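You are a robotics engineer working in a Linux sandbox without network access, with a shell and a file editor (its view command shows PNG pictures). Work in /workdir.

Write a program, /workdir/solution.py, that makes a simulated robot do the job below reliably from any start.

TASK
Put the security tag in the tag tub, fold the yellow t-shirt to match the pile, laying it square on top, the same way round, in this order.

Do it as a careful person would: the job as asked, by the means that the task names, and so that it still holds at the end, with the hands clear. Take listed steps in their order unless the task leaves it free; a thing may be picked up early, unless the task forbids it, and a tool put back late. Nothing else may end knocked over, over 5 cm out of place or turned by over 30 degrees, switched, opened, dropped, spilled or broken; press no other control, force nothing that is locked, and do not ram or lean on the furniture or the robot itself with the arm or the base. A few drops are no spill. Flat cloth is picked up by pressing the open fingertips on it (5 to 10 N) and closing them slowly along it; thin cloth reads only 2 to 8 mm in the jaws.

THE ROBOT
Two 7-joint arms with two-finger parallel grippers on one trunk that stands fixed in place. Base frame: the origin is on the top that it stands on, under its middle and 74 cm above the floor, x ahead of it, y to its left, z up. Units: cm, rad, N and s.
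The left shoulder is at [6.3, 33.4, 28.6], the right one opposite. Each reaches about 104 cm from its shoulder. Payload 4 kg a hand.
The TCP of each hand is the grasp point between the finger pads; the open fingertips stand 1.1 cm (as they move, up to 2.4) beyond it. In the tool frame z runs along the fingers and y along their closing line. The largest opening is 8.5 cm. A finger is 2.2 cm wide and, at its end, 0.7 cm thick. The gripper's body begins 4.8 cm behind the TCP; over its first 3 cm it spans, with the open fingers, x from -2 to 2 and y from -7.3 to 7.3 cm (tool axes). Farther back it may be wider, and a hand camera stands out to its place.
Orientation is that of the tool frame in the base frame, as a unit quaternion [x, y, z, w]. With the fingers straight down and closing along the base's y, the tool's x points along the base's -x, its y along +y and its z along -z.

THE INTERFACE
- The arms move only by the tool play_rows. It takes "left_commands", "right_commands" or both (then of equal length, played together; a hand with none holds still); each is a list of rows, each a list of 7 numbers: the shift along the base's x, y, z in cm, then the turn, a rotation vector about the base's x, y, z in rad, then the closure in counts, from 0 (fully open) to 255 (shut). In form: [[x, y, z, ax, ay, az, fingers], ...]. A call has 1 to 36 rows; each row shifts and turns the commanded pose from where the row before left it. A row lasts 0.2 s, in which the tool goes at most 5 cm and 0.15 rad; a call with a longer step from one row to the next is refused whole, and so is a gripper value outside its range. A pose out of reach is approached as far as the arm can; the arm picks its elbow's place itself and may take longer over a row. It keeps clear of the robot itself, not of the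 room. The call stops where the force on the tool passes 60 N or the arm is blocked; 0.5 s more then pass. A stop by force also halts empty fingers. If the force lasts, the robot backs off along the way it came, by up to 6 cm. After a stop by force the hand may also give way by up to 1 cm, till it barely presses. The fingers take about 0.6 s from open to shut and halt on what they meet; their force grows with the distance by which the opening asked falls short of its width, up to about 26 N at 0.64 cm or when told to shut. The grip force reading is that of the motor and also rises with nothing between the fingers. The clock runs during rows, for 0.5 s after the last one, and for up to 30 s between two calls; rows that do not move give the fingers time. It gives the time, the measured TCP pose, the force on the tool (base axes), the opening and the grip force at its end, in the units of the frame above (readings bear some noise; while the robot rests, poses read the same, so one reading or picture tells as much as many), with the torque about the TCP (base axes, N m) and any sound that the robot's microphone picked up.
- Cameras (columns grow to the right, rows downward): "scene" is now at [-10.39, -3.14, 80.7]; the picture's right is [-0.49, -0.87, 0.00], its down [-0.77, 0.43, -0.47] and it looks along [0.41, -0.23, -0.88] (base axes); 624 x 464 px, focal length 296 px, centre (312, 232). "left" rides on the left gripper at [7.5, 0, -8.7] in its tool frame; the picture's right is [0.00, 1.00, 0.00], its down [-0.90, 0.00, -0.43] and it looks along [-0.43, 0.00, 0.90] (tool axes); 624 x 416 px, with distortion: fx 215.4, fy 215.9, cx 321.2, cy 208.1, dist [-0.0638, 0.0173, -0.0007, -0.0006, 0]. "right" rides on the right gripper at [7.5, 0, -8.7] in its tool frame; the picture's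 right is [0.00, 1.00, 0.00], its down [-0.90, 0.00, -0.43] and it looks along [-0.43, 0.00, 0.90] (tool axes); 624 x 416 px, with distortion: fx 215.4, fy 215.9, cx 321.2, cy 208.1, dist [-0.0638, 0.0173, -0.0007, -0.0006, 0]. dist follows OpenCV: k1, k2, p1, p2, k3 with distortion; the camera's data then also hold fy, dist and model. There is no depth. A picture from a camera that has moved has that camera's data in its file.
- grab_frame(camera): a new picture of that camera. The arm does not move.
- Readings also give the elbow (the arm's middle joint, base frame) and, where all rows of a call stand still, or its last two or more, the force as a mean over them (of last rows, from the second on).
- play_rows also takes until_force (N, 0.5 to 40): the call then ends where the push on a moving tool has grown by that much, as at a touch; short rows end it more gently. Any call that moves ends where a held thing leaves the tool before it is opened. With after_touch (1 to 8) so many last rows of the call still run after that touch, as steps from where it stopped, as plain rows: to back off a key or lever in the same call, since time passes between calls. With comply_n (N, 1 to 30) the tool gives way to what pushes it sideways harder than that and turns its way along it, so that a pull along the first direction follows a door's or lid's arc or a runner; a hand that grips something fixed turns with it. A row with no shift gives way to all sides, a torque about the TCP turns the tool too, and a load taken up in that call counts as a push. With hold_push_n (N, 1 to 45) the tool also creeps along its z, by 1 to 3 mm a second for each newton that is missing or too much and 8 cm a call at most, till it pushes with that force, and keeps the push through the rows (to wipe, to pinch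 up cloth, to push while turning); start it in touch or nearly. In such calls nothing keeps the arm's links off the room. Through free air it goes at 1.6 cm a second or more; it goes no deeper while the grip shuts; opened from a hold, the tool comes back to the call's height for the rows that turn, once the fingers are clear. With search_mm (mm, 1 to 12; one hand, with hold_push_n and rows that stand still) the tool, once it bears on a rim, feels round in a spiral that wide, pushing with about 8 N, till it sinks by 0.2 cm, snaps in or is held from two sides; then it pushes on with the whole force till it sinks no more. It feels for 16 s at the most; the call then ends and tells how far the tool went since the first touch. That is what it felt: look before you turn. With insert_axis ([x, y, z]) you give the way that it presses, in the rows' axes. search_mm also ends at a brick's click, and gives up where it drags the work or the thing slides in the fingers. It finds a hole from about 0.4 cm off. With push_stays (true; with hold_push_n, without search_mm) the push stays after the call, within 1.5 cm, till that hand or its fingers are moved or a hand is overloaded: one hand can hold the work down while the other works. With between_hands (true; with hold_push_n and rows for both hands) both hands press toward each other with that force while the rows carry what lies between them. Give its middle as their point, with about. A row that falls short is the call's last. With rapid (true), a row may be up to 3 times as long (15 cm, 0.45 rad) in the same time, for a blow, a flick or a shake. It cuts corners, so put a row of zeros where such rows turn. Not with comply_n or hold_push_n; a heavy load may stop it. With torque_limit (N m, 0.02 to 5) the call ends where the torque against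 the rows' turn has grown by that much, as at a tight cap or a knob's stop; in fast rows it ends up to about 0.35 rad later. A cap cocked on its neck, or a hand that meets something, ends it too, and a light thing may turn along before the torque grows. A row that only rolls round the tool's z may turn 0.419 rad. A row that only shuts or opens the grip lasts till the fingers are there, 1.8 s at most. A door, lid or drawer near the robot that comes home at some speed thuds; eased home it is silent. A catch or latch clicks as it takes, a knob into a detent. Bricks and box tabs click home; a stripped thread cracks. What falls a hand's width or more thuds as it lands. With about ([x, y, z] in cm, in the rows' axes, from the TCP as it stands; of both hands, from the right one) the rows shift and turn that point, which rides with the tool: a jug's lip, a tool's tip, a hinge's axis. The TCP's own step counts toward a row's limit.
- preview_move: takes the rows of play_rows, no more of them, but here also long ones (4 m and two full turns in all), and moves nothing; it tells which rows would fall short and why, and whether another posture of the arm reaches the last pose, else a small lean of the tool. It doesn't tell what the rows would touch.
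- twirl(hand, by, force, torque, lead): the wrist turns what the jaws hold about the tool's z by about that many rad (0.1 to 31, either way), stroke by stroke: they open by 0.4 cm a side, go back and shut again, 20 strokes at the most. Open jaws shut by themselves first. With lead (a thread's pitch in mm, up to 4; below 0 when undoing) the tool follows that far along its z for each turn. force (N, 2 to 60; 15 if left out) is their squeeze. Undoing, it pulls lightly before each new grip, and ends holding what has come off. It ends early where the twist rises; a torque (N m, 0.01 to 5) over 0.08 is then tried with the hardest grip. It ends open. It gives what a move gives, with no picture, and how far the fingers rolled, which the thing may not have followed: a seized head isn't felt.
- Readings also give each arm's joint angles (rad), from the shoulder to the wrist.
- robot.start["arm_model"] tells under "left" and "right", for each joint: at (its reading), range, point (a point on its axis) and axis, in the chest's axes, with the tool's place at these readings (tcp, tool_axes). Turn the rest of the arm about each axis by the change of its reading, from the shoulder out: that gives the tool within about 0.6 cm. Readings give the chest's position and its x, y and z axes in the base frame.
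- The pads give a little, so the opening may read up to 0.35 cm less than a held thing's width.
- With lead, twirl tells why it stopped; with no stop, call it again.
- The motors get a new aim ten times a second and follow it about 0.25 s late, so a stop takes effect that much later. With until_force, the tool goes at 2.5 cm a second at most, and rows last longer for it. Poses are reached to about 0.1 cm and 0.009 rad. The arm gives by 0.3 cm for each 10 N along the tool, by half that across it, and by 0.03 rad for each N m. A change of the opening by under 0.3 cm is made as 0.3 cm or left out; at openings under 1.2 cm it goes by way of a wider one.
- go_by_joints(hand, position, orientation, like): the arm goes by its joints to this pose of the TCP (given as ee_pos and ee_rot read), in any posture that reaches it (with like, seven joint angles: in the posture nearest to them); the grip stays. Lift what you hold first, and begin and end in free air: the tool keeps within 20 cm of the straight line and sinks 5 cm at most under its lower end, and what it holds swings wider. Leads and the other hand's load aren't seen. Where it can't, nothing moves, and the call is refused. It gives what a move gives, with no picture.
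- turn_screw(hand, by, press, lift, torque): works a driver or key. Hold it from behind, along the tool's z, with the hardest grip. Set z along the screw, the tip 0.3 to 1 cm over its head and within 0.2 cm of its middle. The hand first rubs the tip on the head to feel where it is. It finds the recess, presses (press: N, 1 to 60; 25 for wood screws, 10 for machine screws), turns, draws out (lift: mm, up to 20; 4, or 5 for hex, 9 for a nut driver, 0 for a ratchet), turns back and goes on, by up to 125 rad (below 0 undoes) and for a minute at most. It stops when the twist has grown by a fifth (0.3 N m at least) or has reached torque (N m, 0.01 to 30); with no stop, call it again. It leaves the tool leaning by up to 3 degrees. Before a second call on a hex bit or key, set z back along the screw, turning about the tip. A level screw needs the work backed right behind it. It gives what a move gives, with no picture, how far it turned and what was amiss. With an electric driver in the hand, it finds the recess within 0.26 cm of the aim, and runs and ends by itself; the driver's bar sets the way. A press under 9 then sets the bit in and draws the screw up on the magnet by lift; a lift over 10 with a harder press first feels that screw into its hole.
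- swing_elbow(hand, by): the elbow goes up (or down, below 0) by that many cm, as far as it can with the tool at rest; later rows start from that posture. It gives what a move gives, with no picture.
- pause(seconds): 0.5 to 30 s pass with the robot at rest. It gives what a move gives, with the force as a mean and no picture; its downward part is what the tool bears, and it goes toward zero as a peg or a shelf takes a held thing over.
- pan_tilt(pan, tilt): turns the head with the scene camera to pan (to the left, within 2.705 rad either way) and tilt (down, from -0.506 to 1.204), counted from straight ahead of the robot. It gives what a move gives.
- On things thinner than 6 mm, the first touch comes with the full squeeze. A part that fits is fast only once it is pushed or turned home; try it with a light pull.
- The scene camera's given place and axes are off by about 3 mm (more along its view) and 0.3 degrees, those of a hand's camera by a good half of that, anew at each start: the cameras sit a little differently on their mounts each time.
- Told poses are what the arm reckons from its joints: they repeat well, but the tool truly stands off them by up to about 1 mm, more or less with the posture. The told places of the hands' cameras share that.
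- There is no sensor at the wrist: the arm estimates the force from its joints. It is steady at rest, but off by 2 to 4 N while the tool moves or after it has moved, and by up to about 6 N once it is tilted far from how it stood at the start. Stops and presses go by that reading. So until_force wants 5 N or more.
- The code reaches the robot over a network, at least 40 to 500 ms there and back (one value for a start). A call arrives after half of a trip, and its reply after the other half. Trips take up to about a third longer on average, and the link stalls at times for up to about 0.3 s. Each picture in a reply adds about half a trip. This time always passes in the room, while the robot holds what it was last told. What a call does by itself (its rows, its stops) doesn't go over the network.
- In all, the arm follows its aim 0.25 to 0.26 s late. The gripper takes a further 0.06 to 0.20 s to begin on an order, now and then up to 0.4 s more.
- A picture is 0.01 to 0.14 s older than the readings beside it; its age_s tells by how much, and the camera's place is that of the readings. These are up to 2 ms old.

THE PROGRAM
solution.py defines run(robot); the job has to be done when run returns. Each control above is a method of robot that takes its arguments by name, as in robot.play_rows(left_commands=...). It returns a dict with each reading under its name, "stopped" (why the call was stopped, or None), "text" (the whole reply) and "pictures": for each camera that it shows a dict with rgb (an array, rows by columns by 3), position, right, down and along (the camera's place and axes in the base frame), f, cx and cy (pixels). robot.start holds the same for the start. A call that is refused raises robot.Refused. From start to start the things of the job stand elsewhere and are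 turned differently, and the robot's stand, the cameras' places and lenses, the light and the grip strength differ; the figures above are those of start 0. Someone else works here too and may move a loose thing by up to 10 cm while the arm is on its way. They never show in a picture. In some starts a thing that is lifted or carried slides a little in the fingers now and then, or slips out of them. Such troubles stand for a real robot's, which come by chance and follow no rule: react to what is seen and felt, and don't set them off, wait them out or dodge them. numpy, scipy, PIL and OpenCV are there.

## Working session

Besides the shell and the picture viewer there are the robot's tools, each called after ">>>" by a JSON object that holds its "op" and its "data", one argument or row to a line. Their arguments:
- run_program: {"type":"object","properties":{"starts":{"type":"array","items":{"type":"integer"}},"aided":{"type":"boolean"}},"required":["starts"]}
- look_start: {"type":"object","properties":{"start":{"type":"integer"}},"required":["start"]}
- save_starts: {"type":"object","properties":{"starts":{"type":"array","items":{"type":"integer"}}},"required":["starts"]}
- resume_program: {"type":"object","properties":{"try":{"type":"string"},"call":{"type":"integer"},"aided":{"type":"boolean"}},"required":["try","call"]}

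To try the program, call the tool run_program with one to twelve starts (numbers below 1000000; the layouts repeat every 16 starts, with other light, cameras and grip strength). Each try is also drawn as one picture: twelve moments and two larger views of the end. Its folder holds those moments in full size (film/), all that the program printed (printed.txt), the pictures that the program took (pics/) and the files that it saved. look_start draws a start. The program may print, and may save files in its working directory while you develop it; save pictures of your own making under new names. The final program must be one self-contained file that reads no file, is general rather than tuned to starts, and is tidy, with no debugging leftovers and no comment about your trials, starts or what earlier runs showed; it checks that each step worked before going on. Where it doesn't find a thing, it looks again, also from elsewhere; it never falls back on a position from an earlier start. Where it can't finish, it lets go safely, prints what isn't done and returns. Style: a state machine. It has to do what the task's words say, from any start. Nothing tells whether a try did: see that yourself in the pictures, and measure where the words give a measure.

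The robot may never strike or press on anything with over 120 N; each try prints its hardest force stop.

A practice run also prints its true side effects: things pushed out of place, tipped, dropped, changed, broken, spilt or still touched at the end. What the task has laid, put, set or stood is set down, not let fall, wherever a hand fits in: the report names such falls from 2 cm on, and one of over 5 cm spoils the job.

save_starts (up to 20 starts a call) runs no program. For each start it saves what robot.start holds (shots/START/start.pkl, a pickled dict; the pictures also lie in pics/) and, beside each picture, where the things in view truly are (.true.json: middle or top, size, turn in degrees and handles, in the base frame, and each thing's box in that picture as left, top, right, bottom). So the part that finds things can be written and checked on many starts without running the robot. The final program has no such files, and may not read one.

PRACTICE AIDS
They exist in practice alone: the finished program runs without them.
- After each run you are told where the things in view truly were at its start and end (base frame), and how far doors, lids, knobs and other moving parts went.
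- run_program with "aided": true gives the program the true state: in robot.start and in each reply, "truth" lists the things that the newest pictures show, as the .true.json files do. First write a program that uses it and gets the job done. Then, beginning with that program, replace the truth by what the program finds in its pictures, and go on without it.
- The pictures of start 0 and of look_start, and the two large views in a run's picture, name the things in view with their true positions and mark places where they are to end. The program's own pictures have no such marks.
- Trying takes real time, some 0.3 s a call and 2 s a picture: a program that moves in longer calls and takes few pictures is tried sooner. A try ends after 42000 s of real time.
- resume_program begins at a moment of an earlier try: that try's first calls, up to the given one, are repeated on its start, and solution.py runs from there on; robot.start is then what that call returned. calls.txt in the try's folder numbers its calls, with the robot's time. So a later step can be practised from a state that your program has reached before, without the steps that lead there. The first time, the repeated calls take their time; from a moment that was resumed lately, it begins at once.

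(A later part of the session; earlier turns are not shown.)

```bash
cd /workdir; sed -n 275,482p src/c_job.py
```

```text
        self.tag_done = ((above and tub_holds_tag(self.arms.look(hand)))
                         or tub_holds_tag(self.look_at(hand, self.tub.centre, distance=32)))
        self.park(hand)
        return 'plan_lane' if self.tag_done else 'survey'

    # -------- the pile

    def look_at_pile(self):
        """Measures the pile from above."""
        for distance in (42, 46, 50):
            view = self.look_at(self.near, self.pile.centre, distance=distance + 10 * bool(self.topping))
            seen = self.find_topped(view) if self.topping else find_pile(view, self.beside_pile)
            if seen and seen.misfit < 1.5:
                moved, self.pile = norm(seen.centre - self.pile.centre), seen
                if seen.misfit < 0.9 and moved < 6:
                    self.home = self.home or Box(seen.centre.copy(), seen.yaw, seen.misfit)
                    return
        raise Trouble('the pile is not clearly to be seen')

    def find_topped(self, view):
        """The pile with the shirt on it, allowing for what the shirt adds to its outline."""
        seen = find_topped_pile(view, self.pile)
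        return Box(seen.centre - self.topping.centre, seen.yaw - self.topping.yaw,
                   0.5 * abs(seen.misfit - self.topping.misfit))

    def plan_lane(self):
        """Chooses the strip of table between tub and pile in which the shirt is laid out."""
        self.pile = find_pile(self.scene(0.0))
        views = self.lookouts('left' if self.tub.centre[1] < 0 else 'right')
        while not (self.pile and self.pile.misfit < 0.9):
            view = next(views, None)
            if view is None:
                return 'plan_lane'
            self.pile = find_pile(view)
        side = np.sign(self.pile.centre[1] - self.tub.centre[1])
        self.near, self.far = HANDS if side > 0 else HANDS[::-1]
        self.collar = np.sign(unit(self.pile.yaw)[0])
        self.first = 'right' if self.collar > 0 else 'left'
        self.land_x = min(self.wall - 32.5, 28.0) if self.collar > 0 else min(self.edge - 1.0, 43.0)
        tub_x, tub_y = self.tub.centre * (1, side)
        self.lane_x, self.lane_y = min(self.edge - 12.0, 30.0), side * max(tub_y + 29.0, -2.0)
        self.fold_y = side * max(tub_y + np.interp(self.land_x - tub_x, (20, 26), (29, 26)), -2.0)
        if side * (self.pile.centre[1] - self.lane_y) < 31:
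            self.look_at_pile()
            self.push_pile(self.pile_axes()[1], side * (self.pile.centre[1] - self.lane_y) - 34)
        self.park()
        return 'take_sleeve'

    def pile_axes(self):
        """The ways along the pile as it lay at first, forward and toward the shirt. Pushes along them don't turn it."""
        askew = wrap(2 * self.home.yaw) / 2
        return unit(askew), unit(askew - 90 * SIDE[self.near])

    def push_pile(self, way, distance):
        """Slides the pile with the flat sides of the open fingers, if the hand has room, and looks at it again."""
        hand, way, distance = self.near, way * np.sign(distance), abs(distance)
        if distance < 2.0:
            return
        half = (PILE_LENGTH if abs(way @ unit(self.pile.yaw)) > 0.7 else PILE_WIDTH) / 2
        touch = self.pile.centre - (half + 1.1) * way
        yaw = easier_yaw(hand, (*(touch + way * distance / 2), 1), heading(way), self.SLANT * way)
        if touch[0] + 16.5 > self.wall and unit(yaw)[0] < -0.5:
            yaw += 180

        def at(travel, lift=0.0):
            spot = touch + travel * way
            room = np.degrees(np.arcsin(np.clip((self.wall - 6.5 - spot[0]) / WRIST, 0, 1))) if way[0] < -0.5 else 90
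            lean = reachable_lean(hand, (*spot, 1), min(self.SLANT, room) * way, stiff=heading(way))
            axis = finger_axis(lean)
            lowest = 3.7 * abs(axis[:2] @ unit(yaw + 90)) + 1.1 * abs(axis[:2] @ way)
            return To(np.array([*spot, lowest + lift + 0.35]) + shortening(6.0) * axis, yaw=yaw, lean=lean,
                      opening=6.0, exact=True)

        push = [at(travel) for travel in np.linspace(-1.5, distance, int(distance // 3) + 2)]
        if max(norm(point.lean) for point in (at(-3.0), *push)) > 32:
            return
        self.arms.travel({hand: at(-3.0, 15)})
        self.arms.go(hand, at(-3.0, 6), at(-2.8))
        self.arms.go(hand, *push, step=1.5, most=8)
        self.pile.centre = self.pile.centre + distance * way
        with suppress(Trouble):
            self.arms.go(hand, at(distance - 2.5))
        self.arms.go(hand, at(distance - 3.0, 8), To(z=16))
        self.look_at_pile()

    def fetch_pile(self):
        """Slides the pile next to the shirt, where both hands reach it."""
        shirt = self.shirt(self.scene())
        self.beside_pile = grown(shirt, 1.3)
        self.look_at_pile()
        forward, inward = self.pile_axes()
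        goal = np.array([min(self.edge - 11.0, self.wall - 30.5, 31.0), self.fold_y + 32.0 * SIDE[self.near]])
        if abs(self.pile.centre[1]) > 46:
            self.push_pile(forward, excess((goal - self.pile.centre) @ forward))
        offsets = CELLS[shirt] - self.pile.centre
        gap = (offsets @ inward)[np.abs(offsets @ forward) < PILE_LENGTH / 2 + 1].min(initial=99) - PILE_WIDTH / 2
        self.push_pile(inward, excess(min(gap - 1.5, (goal[1] - self.pile.centre[1]) / inward[1])))
        self.park(self.near)
        return 'take_side'

    def return_pile(self):
        """Slides the pile back to where it lay."""
        if self.home:
            shirt = None if self.topping else find_shirt(self.scene(), self.pile)
            self.beside_pile = shirt is not None and grown(shirt, 1.3)
            self.look_at_pile()
            for way in self.pile_axes()[::-1]:
                self.push_pile(way, (self.home.centre - self.pile.centre) @ way)
            if norm(self.home.centre - self.pile.centre) > 3.0:
                return 'return_pile'
        return 'finish'

    # -------- spreading the shirt

    def search_shirt(self):
        """The shirt as the head camera shows it, or else a hand's."""
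        for look, view in enumerate(chain([self.scene()], self.lookouts())):
            mask = find_shirt(view, self.pile)
            if mask is not None:
                if look:
                    self.park()
                return mask
        return None

    def take_sleeve(self):
        """Pinches the cuff that sticks out of the heap or, on a new beginning, the end that is aimed at."""
        hand, mask = self.first, self.search_shirt()
        if mask is None:
            print('the shirt is not to be seen beside the pile')
            return 'take_off' if self.tries['lay_on_pile'] else 'return_pile'
        within = mask & (CELLS[..., 0] < min(self.edge - 2, self.wall - 11))
        if not within.any():
            raise Trouble('the shirt is out of reach')
        ends = find_ends(within) if self.aim is None else []
        tip, inward = ends[0] if ends else farthest_end(within, self.aim or 0.0)
        spot = tip + self.bite() * unit(inward)
        self.turn = wrap(self.trailing() + self.SLEEVE[hand] - inward)
        wanted = 160 + wrap(2 * (inward + 15 + self.turn - 160)) / 2 - self.turn
        posts = [(self.tub.centre, 7.0, TUB_SHAPE[1]), (self.pile.centre, 10.0, PILE_TOP)]
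        plans = [plan_grip(hand, (*spot, 0.5), [wanted + slack], posts) for slack in range(-90, 91, 15)]
        _, yaw, lean = min(plans, key=lambda plan: plan[0] + abs(plan[1] - wanted) * 0.6
                           + excess(abs(plan[1] - wanted) - 45))
        if self.pinch({hand: (spot, yaw, lean)}):
            return 'trail'
        self.let_go({hand: -unit(inward)})
        self.park(hand)
        return 'take_sleeve'

    def trailing(self):
        """The heading from the hand that holds the shirt toward the other one."""
        return -90.0 * SIDE[self.first]

    def trail(self):
        """Lets the shirt hang from one hand and draws it along the lane, toward that hand's side."""
        hand, start = self.first, self.arms.tip(self.first)
        hang, *path = (self.in_lane(hand, out, z)
                       for out, z in ((-13, 49.5), (-13, 44), (-5, 39.5), (5, 33.5), (17, 22.5)))
        self.arms.go(hand, To(start + (excess(18 - start[0]) / 2 + 2, 0, excess(22 - start[2]))),
                     To(hang, yaw=self.arms.yaw(hand) + self.turn, lean=(0, 0)), To(), least=[5, 7, 5], most=12)
        self.check_hang(hand)
        self.arms.go(hand, *map(To, path), step=3.5, most=8)
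        return 'take_other_sleeve'

    def take_other_sleeve(self):
        """Pinches the far end of the trailed shirt, unless it hangs in a bundle or the wrong way round."""
        other, held = OTHER[self.first], self.arms.tip(self.first)[:2]
        mask = find_shirt(self.scene(), self.pile)
        tip, inward = (held, 0.0) if mask is None else farthest_end(mask, self.trailing())
        self.tail = norm(tip - held)
        if self.mirrored or self.tail < 22.5:
            return 'change_ends'
        spot = tip + self.bite() * unit(inward)
        if self.pinch({other: (spot, easier_yaw(other, (*spot, 0), inward), (0, 0))}):
            self.turn = wrap(self.trailing() + 180 - inward)
            return 'spread'
        self.let_go({other: -unit(inward)})
        self.park(other)
        return 'take_other_sleeve'

    def spread(self):
        """Stretches the shirt between its cuffs and lays it down, hem first."""
        first, second = self.first, OTHER[self.first]
        hang, landing = self.laying(33.5, 20.0, {first: 0.0, second: 6.5})
        paths = {}
        for hand, z, out, turn in ((first, 31, 17, -5.0 - self.SLEEVE[first]), (second, 20, 14, self.turn)):
            middle = middle_yaw(hand, hang[hand], np.zeros(2))
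            yaw = middle + np.clip(wrap(self.arms.yaw(hand) + turn - middle), -100, 100)
            paths[hand] = [To(self.in_lane(hand, out, z), lean=(0, 0)), To(hang[hand], yaw=yaw), To()]
        self.arms.move(paths, step=4, least=[1, 1, 3], most=12)
        self.openings = 0
        return self.lay_out(landing)

    def laying(self, height, half, lifts):
        """Where the hands hang up a shirt of that height, and their paths that lay it down toward the robot."""
        ahead = min(self.edge - 2.0, 41.0)
        points = ((-1.5, height, 1, 1), (-0.5, height - 6, 1, 1), (4.5, height - 10.5, 1, 1), (13, height - 15, 1, 1),
                  (19, height - 20.5, 0.85, 0.8), (21, height / 2 - 10, 0.35, 0.4), (21.5, 1.5, 0, 0))
        places = {hand: [(ahead - back, self.lane_y + SIDE[hand] * (half - (1 - wide) * excess(half - 14)),
                          z + share * lifts[hand]) for back, z, wide, share in points] for hand in HANDS}
        return ({hand: places[hand][0] for hand in HANDS},
                {hand: [To(place, lean=(0, 0)) for place in places[hand][1:]] for hand in HANDS})

    def lay_out(self, landing):
        self.check_hang()
        self.arms.move(landing, step=3.5, most=9)
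        self.let_go({hand: 0.5 * SIDE[hand] * ACROSS for hand in HANDS})
        self.park()
        self.doubled = False
```

```bash
cd /workdir; cat src/b_see.py
```

```text
# ---------------------------------------------------------------- seeing

CELL = 0.2
CELLS = np.stack(np.meshgrid(np.arange(-16, 72, CELL), np.arange(-86, 86, CELL), indexing='ij'), -1)


def disc(radius):
    return cv2.getStructuringElement(cv2.MORPH_ELLIPSE, (2 * round(radius / CELL) + 1,) * 2)


def grown(mask, radius):
    return cv2.dilate(mask.astype(np.uint8), disc(radius)) > 0


def opened(mask, radius):
    return cv2.morphologyEx(mask.astype(np.uint8), cv2.MORPH_OPEN, disc(radius)) > 0


def closed(mask, radius):
    return cv2.morphologyEx(mask.astype(np.uint8), cv2.MORPH_CLOSE, disc(radius)) > 0


def area(mask):
    return np.count_nonzero(mask) * CELL ** 2


def filled(mask, convex=False):
    outlines = cv2.findContours(mask.astype(np.uint8), cv2.RETR_EXTERNAL, cv2.CHAIN_APPROX_SIMPLE)[0]
    if convex and outlines:
        outlines = [cv2.convexHull(np.vstack(outlines))]
    return cv2.drawContours(np.zeros(mask.shape, np.uint8), outlines, -1, 1, cv2.FILLED) > 0


def blobs(mask, smallest, largest=np.inf):
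    """The connected parts of a mask whose area lies in a range, the biggest first."""
    _, labels, stats, _ = cv2.connectedComponentsWithStats(mask.astype(np.uint8))
    areas = stats[:, cv2.CC_STAT_AREA] * CELL ** 2
    return [labels == i for i in np.argsort(-areas) if i and smallest <= areas[i] <= largest]


def near(centre, radius):
    return norm(CELLS - np.asarray(centre)[:2]) <= radius


class View:
    """A picture cast onto a level plane, sorted into the colours of the things."""

    def __init__(self, picture, height=0.0):
        self.picture, self.height = picture, height
        self.eye = np.array(picture['position'], float)
        rays = np.dstack([CELLS, np.full(CELLS.shape[:2], height)]) - self.eye
        depth = rays @ np.array(picture['along'])
        x, y = (rays @ np.array(picture[axis]) / np.maximum(depth, 1.0) for axis in ('right', 'down'))
        k1, k2, p1, p2, k3 = picture.get('dist', (0, 0, 0, 0, 0))
        square = np.minimum(x * x + y * y, 6.0)
        gain = 1 + k1 * square + k2 * square ** 2 + k3 * square ** 3
        x, y = (x * gain + 2 * p1 * x * y + p2 * (square + 2 * x * x),
                y * gain + 2 * p2 * x * y + p1 * (square + 2 * y * y))
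        columns = (picture['cx'] + picture['f'] * x - 0.5).astype(np.float32)
        rows = (picture['cy'] + picture.get('fy', picture['f']) * y - 0.5).astype(np.float32)
        rgb = cv2.GaussianBlur(np.asarray(picture['rgb'], np.float32), (3, 3), 0.6)
        self.rgb = cv2.remap(rgb, columns, rows, cv2.INTER_LINEAR) * (depth > 1.0)[..., None]
        red, green, blue = np.moveaxis(self.rgb, -1, 0) + 1.0
        self.lit = self.rgb.max(-1) > 35
        self.bright = red
        self.blueness = np.log(blue / red)
        self.red = self.lit & (green < 0.6 * red) & (blue < 0.6 * red)
        self.yellow = self.lit & (blue < 0.52 * red) & (green >= 0.6 * red) & (green < 1.1 * red)
        bluish = self.lit & (self.blueness > -0.05) & (CELLS[..., 0] > 0) & (CELLS[..., 0] < 38)
        self.table_blue = np.median(self.blueness[bluish]) if bluish.any() else 0.15
        self.table = self.lit & (self.blueness > self.table_blue - 0.11)

    def on_table(self, blob):
        """The share of a blob's surroundings that is table."""
        return self.table[grown(blob, 2.0) & ~filled(grown(blob, 1.0))].mean()

    def print_on(self, blob, convex=False):
        """The blue print that a yellow blob shows; in a convex blob it may reach to the edge."""
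        parts = blobs(opened(filled(blob, convex) & self.lit & (self.blueness > 0.1), 0.2), 1.0)
        return parts[0] if parts else np.zeros_like(blob)

    def lowered(self, points, z):
        """Where points that are seen on this plane lie if their height is z."""
        return self.eye[:2] + (points - self.eye[:2]) * (self.eye[2] - z) / (self.eye[2] - self.height)


@dataclass
class Box:
    centre: np.ndarray
    yaw: float
    misfit: float


def silhouette(view, shape, pose):
    """Where the corners of an upright thing at (x, y, yaw) are seen."""
    half, height = shape
    corners = np.vstack([half, np.array(half) * (1, -1)])
    foot = pose[:2] + corners @ np.array([unit(pose[2]), unit(pose[2] + 90)])
    eye = view.eye
    return np.vstack([eye[:2] + (foot - eye[:2]) * (eye[2] - view.height) / (eye[2] - z) for z in (0, height)])


def fit_box(view, blob, shape, yaws=range(0, 180, 30)):
    """The place at which an upright thing of that shape gives the outline of the blob."""
    ways = unit(np.arange(0, 360, 10))
    seen = (CELLS[blob] @ ways.T).max(0)

    def misfit(pose):
        return (silhouette(view, shape, pose) @ ways.T).max(0) - seen

    middle = view.lowered(CELLS[blob].mean(0), shape[1] / 2)
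    best = min((least_squares(misfit, [*middle, yaw], loss='soft_l1', f_scale=0.5, x_scale=[1, 1, 10])
                for yaw in yaws), key=lambda fit: fit.cost)
    return Box(best.x[:2], wrap(best.x[2]), float(np.sqrt(np.mean(best.fun ** 2))))


def best_of(boxes):
    return min((box for box in boxes if box is not None), key=lambda box: box.misfit, default=None)


def find_tub(view):
    shapes = [filled(blob, convex=True) for blob in blobs(closed(view.red, 0.6), 30, 600)]
    return best_of(fit_box(view, shape, TUB_SHAPE) for shape in shapes if view.on_table(shape) > 0.3)


def white_on_table(view):
    """What is both brighter and less blue than the table round it."""
    small = cv2.resize(view.bright, None, fx=0.2, fy=0.2, interpolation=cv2.INTER_AREA)
    level = cv2.resize(cv2.medianBlur(np.clip(small, 0, 255).astype(np.uint8), 13), view.bright.shape[::-1])
    pale = (view.blueness < view.table_blue - 0.07) & (view.blueness > -0.45)
    return pale & (view.bright > 1.22 * level) & ~grown(view.red | view.yellow, 0.5)


def find_tag(view, within=None):
    """The white blob that is most like the tag: of its outline, bright, and with table all round it."""
    boxes = []
    for blob in blobs(closed(white_on_table(view), 0.4), 6, 45):
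        if within is None or within[blob].any():
            contrast = view.bright[blob].mean() / view.bright[grown(blob, 2.0) & ~grown(blob, 1.0)].mean()
            box = fit_box(view, blob, TAG_SHAPE)
            box.misfit += 2 * (1 - view.on_table(blob)) + 2 * excess(1.5 - contrast)
            boxes.append(box)
    return best_of(box for box in boxes if box.misfit < 1.6)


def tub_holds_tag(view):
    for blob in blobs(closed(view.red, 0.6), 30, 600):
        inside = ~grown(~filled(blob, convex=True), 0.8)
        level = np.median(view.bright[blob])
        if blobs(opened(inside & (view.blueness > -0.45) & (view.bright > 0.7 * level), 0.5), 3.5, 40):
            return True
    return False


def garments(view, without=False):
    """The yellow things on the table."""
    return [blob for blob in blobs(opened(closed(view.yellow, 0.4) & ~np.asarray(without), 0.4), 60)
            if view.on_table(blob) > 0.25]


def find_pile(view, without=False):
    """The pile, with its yaw toward the collar, which lies opposite the print."""
    boxes = []
    for blob in garments(view, without):
        mark = view.print_on(blob)
        if area(mark) > 6:
            box = fit_box(view, blob, PILE_SHAPE)
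            away = box.centre - view.lowered(CELLS[mark].mean(0), PILE_TOP)
            boxes.append(fit_box(view, blob, PILE_SHAPE, heading(away) + np.array([-20, 0, 20])))
    return best_of(boxes)


def garment_at(view, spot):
    around = near(spot, 14)
    blob = max(garments(view), key=lambda blob: area(blob & around), default=around & False)
    if not (blob & around).any():
        raise Trouble('the pile is not to be seen')
    return blob


def find_topped_pile(view, pile):
    """The outline of the pile with the shirt on it, near to where the pile was last."""
    return fit_box(view, garment_at(view, pile.centre), (PILE_SHAPE[0], FOLD_TOP), [pile.yaw])


def find_shirt(view, pile):
    """The biggest yellow thing on the table other than the pile."""
    cells = np.round((silhouette(view, PILE_SHAPE, (*pile.centre, pile.yaw)) - CELLS[0, 0]) / CELL)
    covered = cv2.fillConvexPoly(np.zeros(CELLS.shape[:2], np.uint8), cv2.convexHull(np.int32(cells[:, ::-1])), 1)
    return next((filled(blob) for blob in garments(view, grown(covered, 1.4))), None)


def find_ends(shirt):
    """The narrow ends that stick out of a heap, the longest first, each as (tip, heading inward)."""
    core = opened(shirt, 4.4)
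    depth = cv2.distanceTransform((~core).astype(np.uint8), cv2.DIST_L2, 5) * CELL
    ends = []
    for lobe in blobs(shirt & (depth > 0.5), 1.5):
        points, longest = CELLS[lobe], depth[lobe].max()
        outer = points[depth[lobe] > 0.6 * longest].mean(0)
        inward = heading(CELLS[shirt & near(outer, 6.0)].mean(0) - outer)
        behind = np.percentile((points - outer) @ unit(inward), 2)
        ends.append((longest * np.sqrt(area(lobe)), outer + behind * unit(inward), inward))
    return [end[1:] for end in sorted(ends, key=lambda end: -end[0])]


def outermost(shirt, way, depth=0.24):
    """The middle of the cloth, to that depth, where it reaches farthest along a heading."""
    points = CELLS[shirt]
    reach = points @ unit(way)
    return points[(reach > reach.max() - depth) & (norm(points - points[reach.argmax()]) < 12)].mean(0)


def farthest_end(shirt, way):
    """The end of the cloth that lies farthest along a heading, as (tip, heading inward)."""
    outer = outermost(shirt, way, 1.5)
    inward = heading(CELLS[shirt & near(outer, 5.0)].mean(0) - outer)
    return outer - 0.4 * unit(inward), inward


def lies_flat(shirt, corners):
    """Whether the front corners are those of a hem that lies straight, with the body square behind it."""
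    hem = corners['left'] - corners['right']
    offsets = CELLS - (corners['left'] + corners['right']) / 2
    behind, aside = offsets @ unit(heading(hem) + 90), np.abs(offsets @ unit(heading(hem)))
    body = (aside < norm(hem) / 2) & (behind > 0) & (behind < 11)
    return (26 < norm(hem) < 34 and abs(hem[0]) < 10 and area(shirt) > 620
            and area(body & ~shirt) < 20 and area(shirt & (behind < 11) & ~body) < 70)


def front_edge(view, y):
    """How far ahead the table ends, or the end of the view."""
    band = np.abs(CELLS[0, :, 1] - y) < 25
    clear = view.lit & ~grown(view.yellow | view.red, 1.0)
    profile = np.ma.median(np.ma.masked_array(view.blueness, ~clear)[:, band], axis=1).filled(view.table_blue)
    reach = round(2.0 / CELL)
    fall = np.convolve(profile, [-1] * reach + [1] * reach, 'same') / reach
    xs = CELLS[:, 0, 0]
    fall[(xs < 30) | (xs > xs[-1] - 3)] = 0
    return xs[np.argmax(fall)] if fall.max() > 0.06 else xs[-1]


class Outline:
    """A shirt that lies with its collar toward +x or -x: `down` runs from the collar, `across` from the middle."""

    def __init__(self, mask, way):
        points = CELLS[mask]
        self.way = way
        along, across = points[:, 0] * way, points[:, 1]
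        self.middle = np.median(across)
        self.collar = np.percentile(along[np.abs(across - self.middle) < 7], 99.7)
        self.down, self.across = self.collar - along, across - self.middle

    def spot(self, across, down):
        return np.array([self.way * (self.collar - down), self.middle + across])

    def sides(self, levels):
        """How far the body reaches to the left and to the right just above two levels; more than that is sleeve."""
        reach = np.array([np.median([(side * self.across)[np.abs(self.down - (level - up)) < 0.3].max(initial=0.0)
                                     for up in np.linspace(0, 2.5, 5)]) for side, level in zip((1, -1), levels)])
        lesser = min(reach.min(), BODY_WIDTH / 2 + 0.7)
        return np.where(np.arange(2) == reach.argmin(), lesser, np.minimum(reach, BODY_WIDTH - lesser))

    def top(self, across):
        """The level at which the cloth begins."""
        return self.down[np.abs(self.across - across) < 0.8].min(initial=50.0)

    def bottom(self, across):
        """The level at which the cloth ends."""
        return self.down[np.abs(self.across - across) < 0.8].max(initial=0.0)

    def waist(self):
        """The level of the fold at the waist, its middle and its width."""
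        level = self.bottom(0.0)
        left, right = self.sides([level - 1.0] * 2)
        return level, (left - right) / 2, left + right

    def neck(self, middle):
        """How far beside that middle the collar lies, going by its two ends; 0 if they are not clear."""
        ends = []
        for side in (1, -1):
            out = side * (self.across - middle)
            height = np.where((out > 2) & (out < 9), 0.15 * out - self.down, -99)
            ends.append(out[height > height.max() - 0.3].mean())
        return (ends[0] - ends[1]) / 2 if 9.6 < sum(ends) < 12.5 else 0.0

    def doubled(self, shortest, longest):
        """Whether the shirt lies folded once, straight across and to a length in that range."""
        level, middle, width = self.waist()
        skew = self.bottom(middle + 11) - self.bottom(middle - 11)
        return shortest < level < longest and width > 28.5 and abs(skew) < 2.6


def fault_of_fold(view, pile):
    """What is amiss with the shirt on the pile, if anything. The view is cast onto the shirt's height."""
    blob = garment_at(view, pile.centre)
    mark = view.print_on(blob, convex=True)
    axes = unit(pile.yaw + np.array([0, 90])).T
    over = np.abs((CELLS[blob] - pile.centre) @ axes).max(0) - (PILE_LENGTH / 2, PILE_WIDTH / 2)
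    if over.max() > 1.9:
        return f'it sticks out by {over.max():.1f} cm'
    if area(mark) < 26:
        return 'its print is not all on top'
    points = (CELLS[mark] - pile.centre) @ axes
    off = np.abs(points.mean(0) - PRINT_PLACE).max()
    if off > 2.4:
        return f'it lies {off:.1f} cm off'
    turn = abs(wrap(2 * heading(np.linalg.eigh(np.cov(points.T))[1][:, 0]))) / 2
    return f'it is turned by {turn:.0f} degrees' if turn > 13 else None
```

```bash
cd /workdir; cat src/a_base.py
```

```text
"""Puts the security tag in its tub, then folds the t-shirt and lays it on the pile.

Lengths are in cm and angles in degrees, in the base frame. A hand's pose is told by the place of
its closed fingertips, its yaw (the way along the width of the pads, at right angles to the closing
line) and its lean (the way in which the fingers point away from straight down).
"""
from collections import Counter
from contextlib import suppress
from dataclasses import dataclass
from itertools import chain

import cv2
import numpy as np
from scipy.optimize import least_squares
from scipy.spatial.transform import Rotation

HANDS = ('left', 'right')
SIDE = {'left': 1, 'right': -1}
OTHER = {'left': 'right', 'right': 'left'}
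ACROSS = np.array([0.0, 1.0])

# The robot.
SHOULDER = {hand: np.array([6.0, 33.0 * SIDE[hand], 28.6]) for hand in HANDS}
TIP = 2.4                       # closed fingertips beyond the TCP
WRIST = 33.35                   # wrist centre behind the closed fingertips
UPPER_ARM, FOREARM = 42.1, 31.4
SPAN = (26.5, 70.0)             # usable distance from shoulder to wrist
CAMERA = (7.5, 0.0, -11.1)      # a hand's camera, from the closed fingertips
TWIST = 122.0                   # usable yaw to either side of the wrist's middle
MAST_RADIUS, ARM_RADIUS = 5.5, 5.5
# Balls (x, y, z from the fingertips, radius) that cover hand, camera and wrist.
HAND_BALLS = np.array([[0, 4.5, -7, 2.3], [0, -4.5, -7, 2.3], [0, 0, -13, 4.5], [7.5, 0, -11, 2.8],
                       [-6, 0, -12, 2.0], [0, 0, -20, 4.7], [5.5, 0, -20, 3.5], [0, 0, -27, 4.7]])

# The things: the corners of one half of the outline, along and across, and the height.
TAG_SHAPE = ([(-2.7, 1.0), (2.7, 1.0)], 1.5)
TUB_SHAPE = ([(-5.4, 4.6), (-4.6, 5.4), (4.6, 5.4), (5.4, 4.6)], 5.0)
PILE_SHAPE = ([(-10.3, 7.4), (-9.4, 8.3), (8.6, 8.5), (10.9, 4.9)], 6.3)
PILE_LENGTH, PILE_WIDTH, PILE_TOP = 22.9, 18.9, PILE_SHAPE[1]
FOLD_TOP = PILE_TOP + 2.6       # with the folded shirt on it
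PRINT_PLACE = (-3.2, 0.0)       # of the print on that shirt, along and across the pile
BODY_WIDTH = 32.6               # of the shirt without its sleeves


class Trouble(Exception):
    """A step did not go as it was meant to."""


# ---------------------------------------------------------------- geometry

def wrap(angle):
    return (angle + 180.0) % 360.0 - 180.0


def unit(angle):
    return np.stack([np.cos(np.radians(angle)), np.sin(np.radians(angle))], -1)


def heading(vector):
    vector = np.asarray(vector)
    return np.degrees(np.arctan2(vector[..., 1], vector[..., 0]))


def norm(vector):
    return np.linalg.norm(vector, axis=-1)


def excess(value):
    return np.maximum(value, 0.0)


def tilting(lean):
    lean = np.radians(lean)
    return Rotation.from_rotvec(np.stack([lean[..., 1], -lean[..., 0], 0 * lean[..., 0]], -1))


def orientation(yaw, lean):
    return tilting(lean) * Rotation.from_euler('z', yaw, degrees=True) * Rotation.from_quat([0, 1, 0, 0])


def yaw_and_lean(rotation):
    axis = rotation.apply([0, 0, 1])
    lean = unit(heading(axis)) * np.degrees(np.arccos(np.clip(-axis[2], -1, 1)))
    return np.degrees((orientation(0, lean).inv() * rotation).as_rotvec()[2]) * -1, lean


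def finger_axis(lean):
    lean = np.radians(lean)
    angle = norm(lean)[..., None]
    return np.concatenate([lean * np.sinc(angle / np.pi), -np.cos(angle)], -1)


def closure(opening):
    """Gripper counts for an opening; 0 shuts with full force."""
    if opening <= 0:
        return 255
    return float(np.interp(opening, [0, 2.7, 4.5, 5.2, 8.5], [228, 172, 120, 100, 0]))


def shortening(opening):
    """How far the fingertips draw back as they open."""
    return float(np.interp(opening, [0, 2, 3.5, 5.2, 7, 8.5], [0, 0.02, 0.1, 0.3, 0.75, 1.3]))


# ---------------------------------------------------------------- reach

LEANS = np.array([(a, b) for a in range(-72, 73, 2) for b in range(-72, 73, 2) if np.hypot(a, b) <= 72], float)


def middle_yaw(hand, tip, lean):
    """The yaw at which the last joint stands in the middle of its range."""
    wrist = np.asarray(tip[:3], float) - WRIST * finger_axis(lean)
    return heading(wrist - SHOULDER[hand]) + 180.0


def strain(hand, tip, leans, roomy=False):
    """For each lean, by how much the arm would be out of reach or too near to the robot itself.

    With `roomy` the upper arm also keeps from standing upright, where the arm may change its posture.
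    """
    shoulder = SHOULDER[hand]
    axes = finger_axis(leans)
    wrists = tip - WRIST * axes
    span = norm(wrists - shoulder)
    total = excess(SPAN[0] - span) + excess(span - SPAN[1])
    if roomy:
        total += excess(FOREARM + 5 - norm(wrists - shoulder - (0, 0, UPPER_ARM)))
    for back, radius in ((6, 4), (12, 6), (20, 6), (27, 5), (WRIST, 5.5)):
        spots = tip - back * axes
        own = np.hypot(norm(spots[:, :2] - shoulder[:2]), excess(spots[:, 2] - 33))
        other = norm(spots[:, :2] - SHOULDER[OTHER[hand]][:2])
        total += excess(radius + MAST_RADIUS + 0.5 - norm(spots[:, :2]))
        total += excess(radius + ARM_RADIUS + 0.5 - own) + excess(radius + ARM_RADIUS + 2 - other)
    arm = wrists[:, :2] - shoulder[:2]
    share = np.clip(-(arm @ shoulder[:2]) / np.maximum(norm(arm) ** 2, 1e-6), 0, 1)
    total += excess(2 * MAST_RADIUS - norm(shoulder[:2] + share[:, None] * arm))
    return total + 20 * ((wrists[:, 0] < shoulder[0]) & (wrists[:, 1] * SIDE[hand] < 0))


def reachable_lean(hand, tips, wish=(0, 0), stiff=None, roomy=False):
    """The lean nearest to the wish that suits one place or several; changes along the heading `stiff` count more."""
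    wish = np.asarray(wish, float)
    leans = np.vstack([wish, LEANS])
    worst = np.max([strain(hand, tip[:3], leans, roomy) for tip in np.atleast_2d(tips)], axis=0)
    cost = norm(leans - wish) + 40 * worst
    if stiff is not None:
        cost += 3 * np.abs((leans - wish) @ unit(stiff))
    return leans[np.argmin(cost)]


def easier_yaw(hand, tip, yaw, lean=None):
    """Of a yaw and its opposite, the one that twists the wrist less."""
    middle = middle_yaw(hand, tip, reachable_lean(hand, tip) if lean is None else lean)
    return middle + wrap(2 * (yaw - middle)) / 2


def plan_grip(hand, tip, yaws, posts=()):
    """The cheapest (cost, yaw, lean) for the fingertips at `tip`, clear of posts (xy, radius, height)."""
    tip = np.asarray(tip, float)
    posts = [((0, 0), MAST_RADIUS, 99), *((SHOULDER[h][:2], ARM_RADIUS, 35) for h in HANDS), *posts]
    leans = LEANS[norm(LEANS) <= 52]
    base = norm(leans) + 40 * strain(hand, tip, leans)
    middle = middle_yaw(hand, tip, leans)
    plans = []
    for yaw in yaws:
        twist = np.abs(wrap(yaw - middle))
        cost = base + 2 * np.abs(leans @ unit(yaw + 90)) + 0.05 * twist + 3 * excess(twist - TWIST)
        balls = tip + np.einsum('nij,kj->nki', orientation(yaw, leans).as_matrix(), HAND_BALLS[:, :3])
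        radii = HAND_BALLS[:, 3] + 1.0
        cost += 20 * excess(radii - balls[..., 2]).sum(1)
        for centre, radius, height in posts:
            gap = np.hypot(excess(norm(balls[..., :2] - centre) - radius), excess(balls[..., 2] - height))
            cost += 20 * excess(radii - gap).sum(1)
        plans.append((cost.min(), yaw, leans[np.argmin(cost)]))
    return min(plans, key=lambda plan: plan[0])


def doorway(hand, state):
    """The nearest state in front of the mast and the arms' bases, where a hand has room to turn."""
    state = state.copy()
    if state[0] < 22:
        out = state[1] * SIDE[hand]
        limit = 16 + 2 * excess(state[0] - 8)
        out = max(out, 56) if out > 33 else np.clip(out, -limit, limit)
        state[:2] = 32 if 0 < out < 33 else 24, out * SIDE[hand]
    return state


def route(hand, start, end):
    """States that lead over the things, on an arc round the shoulder."""
    lifted = [np.array([*state[:2], max(state[2], 15), *state[3:]]) for state in (start, end)]
    if norm(end[:2] - start[:2]) < 12 and abs(end[3] - start[3]) < 20:
        return [start, lifted[0], *[lifted[1]] * 10, end]
    pivot = SHOULDER[hand][:2]
    first, last = (doorway(hand, state) for state in lifted)
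    polar = np.array([(norm(state[:2] - pivot), heading(state[:2] - pivot)) for state in (first, last)])
    arc = []
    for share in np.linspace(0, 1, 5):
        state = first + share * (last - first)
        radius, bearing = polar[0] + share * (polar[1] - polar[0])
        bulge = min(1.0, norm(last[:2] - first[:2]) * min(share, 1 - share) / 12)
        state[:2] = pivot + (radius + bulge * (np.clip(radius, 40, 46) - radius)) * unit(bearing)
        state[0] = min(state[0], max(44.0, last[0]))
        state[4:6] = reachable_lean(hand, state, state[4:6], roomy=True)
        middle = middle_yaw(hand, state, state[4:6])
        state[3] = middle + np.clip(state[3] - middle, -TWIST - 20, TWIST + 20)
        arc.append(state)
    out, back = np.linspace(lifted[0], arc[0], 4)[1:-1], np.linspace(arc[-1], lifted[1], 4)[1:-1]
    for state in (*out, *back):
        state[4:6] = reachable_lean(hand, state, state[4:6])
    return [start, lifted[0], *out, *arc, *back, lifted[1], end]


# ---------------------------------------------------------------- motion

@dataclass
class To:
    """A waypoint; what is left out stays as it is. The lean is a wish unless `exact` is set."""
    at: object = None
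    z: float = None
    by: object = None
    yaw: float = None
    lean: object = None
    opening: float = None
    exact: bool = False


class Arms:
    """Moves the hands along waypoints. A state is [x, y, z, yaw, lean x, lean y, closure]."""

    def __init__(self, robot):
        self.robot = robot
        self.reading = dict(robot.start)
        self.state, self.wish = {}, {}
        for hand in HANDS:
            gripping = self.reading[hand + '_finger_force'] > 15
            self.state[hand] = np.array([*self.pose(hand), closure(0 if gripping else self.opening(hand))])
            self.wish[hand] = self.state[hand][4:6].copy()

    def call(self, control, **arguments):
        reply = getattr(self.robot, control)(**arguments)
        self.reading.update(reply)
        return reply

    def opening(self, hand):
        return self.reading[hand + '_grip_width']

    def tip(self, hand):
        return self.state[hand][:3].copy()

    def yaw(self, hand):
        return self.state[hand][3]

    def lean(self, hand):
        return self.state[hand][4:6].copy()

    def pose(self, hand):
        """The measured pose, with the yaw counted on as far as the wrist is wound."""
        yaw, lean = yaw_and_lean(Rotation.from_quat(self.reading[hand + '_ee_rot']))
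        tip = np.array(self.reading[hand + '_ee_pos']) + TIP * finger_axis(lean)
        wound = middle_yaw(hand, tip, lean) - SIDE[hand] * np.degrees(self.reading[hand + '_joint angles'][6])
        return np.array([*tip, wound + wrap(yaw - wound), *lean])

    def targets(self, hand, waypoints):
        states = [self.state[hand].copy()]
        for point in waypoints:
            state = states[-1].copy()
            if point.at is not None:
                state[:len(point.at)] = point.at
            if point.z is not None:
                state[2] = point.z
            if point.by is not None:
                state[:3] += point.by
            if point.lean is not None:
                state[4:6] = self.wish[hand] = np.array(point.lean, float)
            if not point.exact:
                state[4:6] = reachable_lean(hand, state, self.wish[hand])
            if point.yaw is not None:
                middle = middle_yaw(hand, state, state[4:6])
                state[3] = middle + wrap(point.yaw - middle)
            if point.opening is not None:
                state[6] = closure(point.opening)
            states.append(state)
        return states

    @staticmethod
    def rows(states):
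        turns = [orientation(state[3], state[4:6]) for state in states]
        places = [state[:3] - TIP * finger_axis(state[4:6]) for state in states]
        return [[*map(float, places[i] - places[i - 1]), *map(float, (turns[i] * turns[i - 1].inv()).as_rotvec()),
                 int(round(states[i][6]))] for i in range(1, len(states))]

    def move(self, paths, **settings):
        """Plays the hands' waypoints together."""
        self.follow({hand: self.targets(hand, path) for hand, path in paths.items()}, **settings)

    def follow(self, targets, step=4.5, least=1, most=36, **options):
        """Plays the hands' states together: at most `step` cm a row, `least` rows a leg or more, `most` rows a call."""
        legs = max(map(len, targets.values())) - 1
        steps, counts = np.broadcast_to(step, legs), np.broadcast_to(least, legs)
        tracks = {hand: [states[0]] for hand, states in targets.items()}
        for leg in range(legs):
            ends = {hand: (states[min(leg, len(states) - 1)], states[min(leg + 1, len(states) - 1)])
                    for hand, states in targets.items()}
            count = max(counts[leg], *(int(np.ceil(max(norm(b[:3] - a[:3]) / steps[leg], norm(b[3:6] - a[3:6]) / 8.4,
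                                                       abs(b[6] - a[6]) / 255) - 1e-6))
                                       for a, b in ends.values()))
            while count:
                parts = {hand: list(np.linspace(a, b, count + 1)) for hand, (a, b) in ends.items()}
                if all(norm(row[:3]) < 4.95 and norm(row[3:6]) < 0.149
                       for part in parts.values() for row in self.rows(part)):
                    for hand, part in parts.items():
                        tracks[hand] += part[1:]
                    break
                count += 1
        total = max(map(len, tracks.values())) - 1
        cuts = np.linspace(0, total, -(-total // most) + 1).round().astype(int)
        for first, last in zip(cuts, cuts[1:]):
            self.play({hand: track[first:last + 1] for hand, track in tracks.items()}, options)

    def send(self, tracks, options):
        return self.call('play_rows', **{hand + '_commands': self.rows(track) for hand, track in tracks.items()},
                         **options)

    def remainder(self, tracks):
        """What is left of the tracks after a call that was broken off."""
        self.call('pause', seconds=0.5)
        poses = {hand: self.pose(hand) for hand in tracks}
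        done = np.argmin(sum(norm(np.array(track)[:, :3] - poses[hand][:3]) for hand, track in tracks.items()))
        for hand, track in tracks.items():
            self.state[hand] = np.array([*poses[hand], track[done][6]])
        return {hand: [self.state[hand], *track[max(done, 1):]] for hand, track in tracks.items()}

    def play(self, tracks, options):
        try:
            reply = self.send(tracks, options)
        except self.robot.Refused as refusal:
            print(f'going on from where the hands are, since {refusal}')
            reply = self.send(self.remainder(tracks), options)
        misses = []
        for hand, track in tracks.items():
            state, pose = track[-1].copy(), self.pose(hand)
            miss = norm(state[:3] - pose[:3])
            pressing = norm(self.reading[hand + '_force']) > 4
            if reply['stopped'] or miss > (1.5 if pressing else 0.4):
                state[:6] = pose
            self.state[hand] = state
            misses.append(miss)
        if 'until_force' not in options if reply['stopped'] else max(misses) > 2.5:
            raise Trouble(reply['stopped'] or f'a hand stopped {max(misses):.1f} cm short')

    def go(self, hand, *waypoints, **settings):
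        self.move({hand: waypoints}, **settings)

    def travel(self, goals):
        """Takes hands through free air to their goals, and leaves the arms in the plain elbow-up posture."""
        routes = {hand: route(hand, *self.targets(hand, [goal])) for hand, goal in goals.items()}
        try:
            self.follow(routes, step=4.9, least=0)
        except Trouble as trouble:
            print(f'going by the joints, since {trouble}')
        for hand, states in routes.items():
            self.settle(hand, states[-1])

    def settle(self, hand, state):
        """Goes to a state by the joints, unless the arm stands there in the plain posture."""
        middle = middle_yaw(hand, state, state[4:6])
        plain = -SIDE[hand] * np.radians([middle - 180, 0, 0, 0, 0, 0, state[3] - middle]) + (0, 0.4, 0, 1.6, 0, 1.1, 0)
        joints = self.reading[hand + '_joint angles']
        arrived = norm(self.tip(hand) - state[:3]) < 1.5 and abs(self.yaw(hand) - state[3]) < 5
        if arrived and max(abs(joints[i] - plain[i]) for i in (0, 2)) < 1.5 and abs(joints[4]) < 2.0:
            return
        if not arrived and self.tip(hand)[2] < 12:
            self.go(hand, To(z=15, exact=True))
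        try:
            self.call('go_by_joints', hand=hand, like=[float(v) for v in plain],
                      position=[float(v) for v in state[:3] - TIP * finger_axis(state[4:6])],
                      orientation=[float(v) for v in orientation(state[3], state[4:6]).as_quat()])
        except self.robot.Refused:
            if not arrived:
                raise
        self.state[hand][:6] = self.pose(hand)

    def look(self, camera, height=0.0):
        return View(self.call('grab_frame', camera=camera)['pictures'][camera], height)
```

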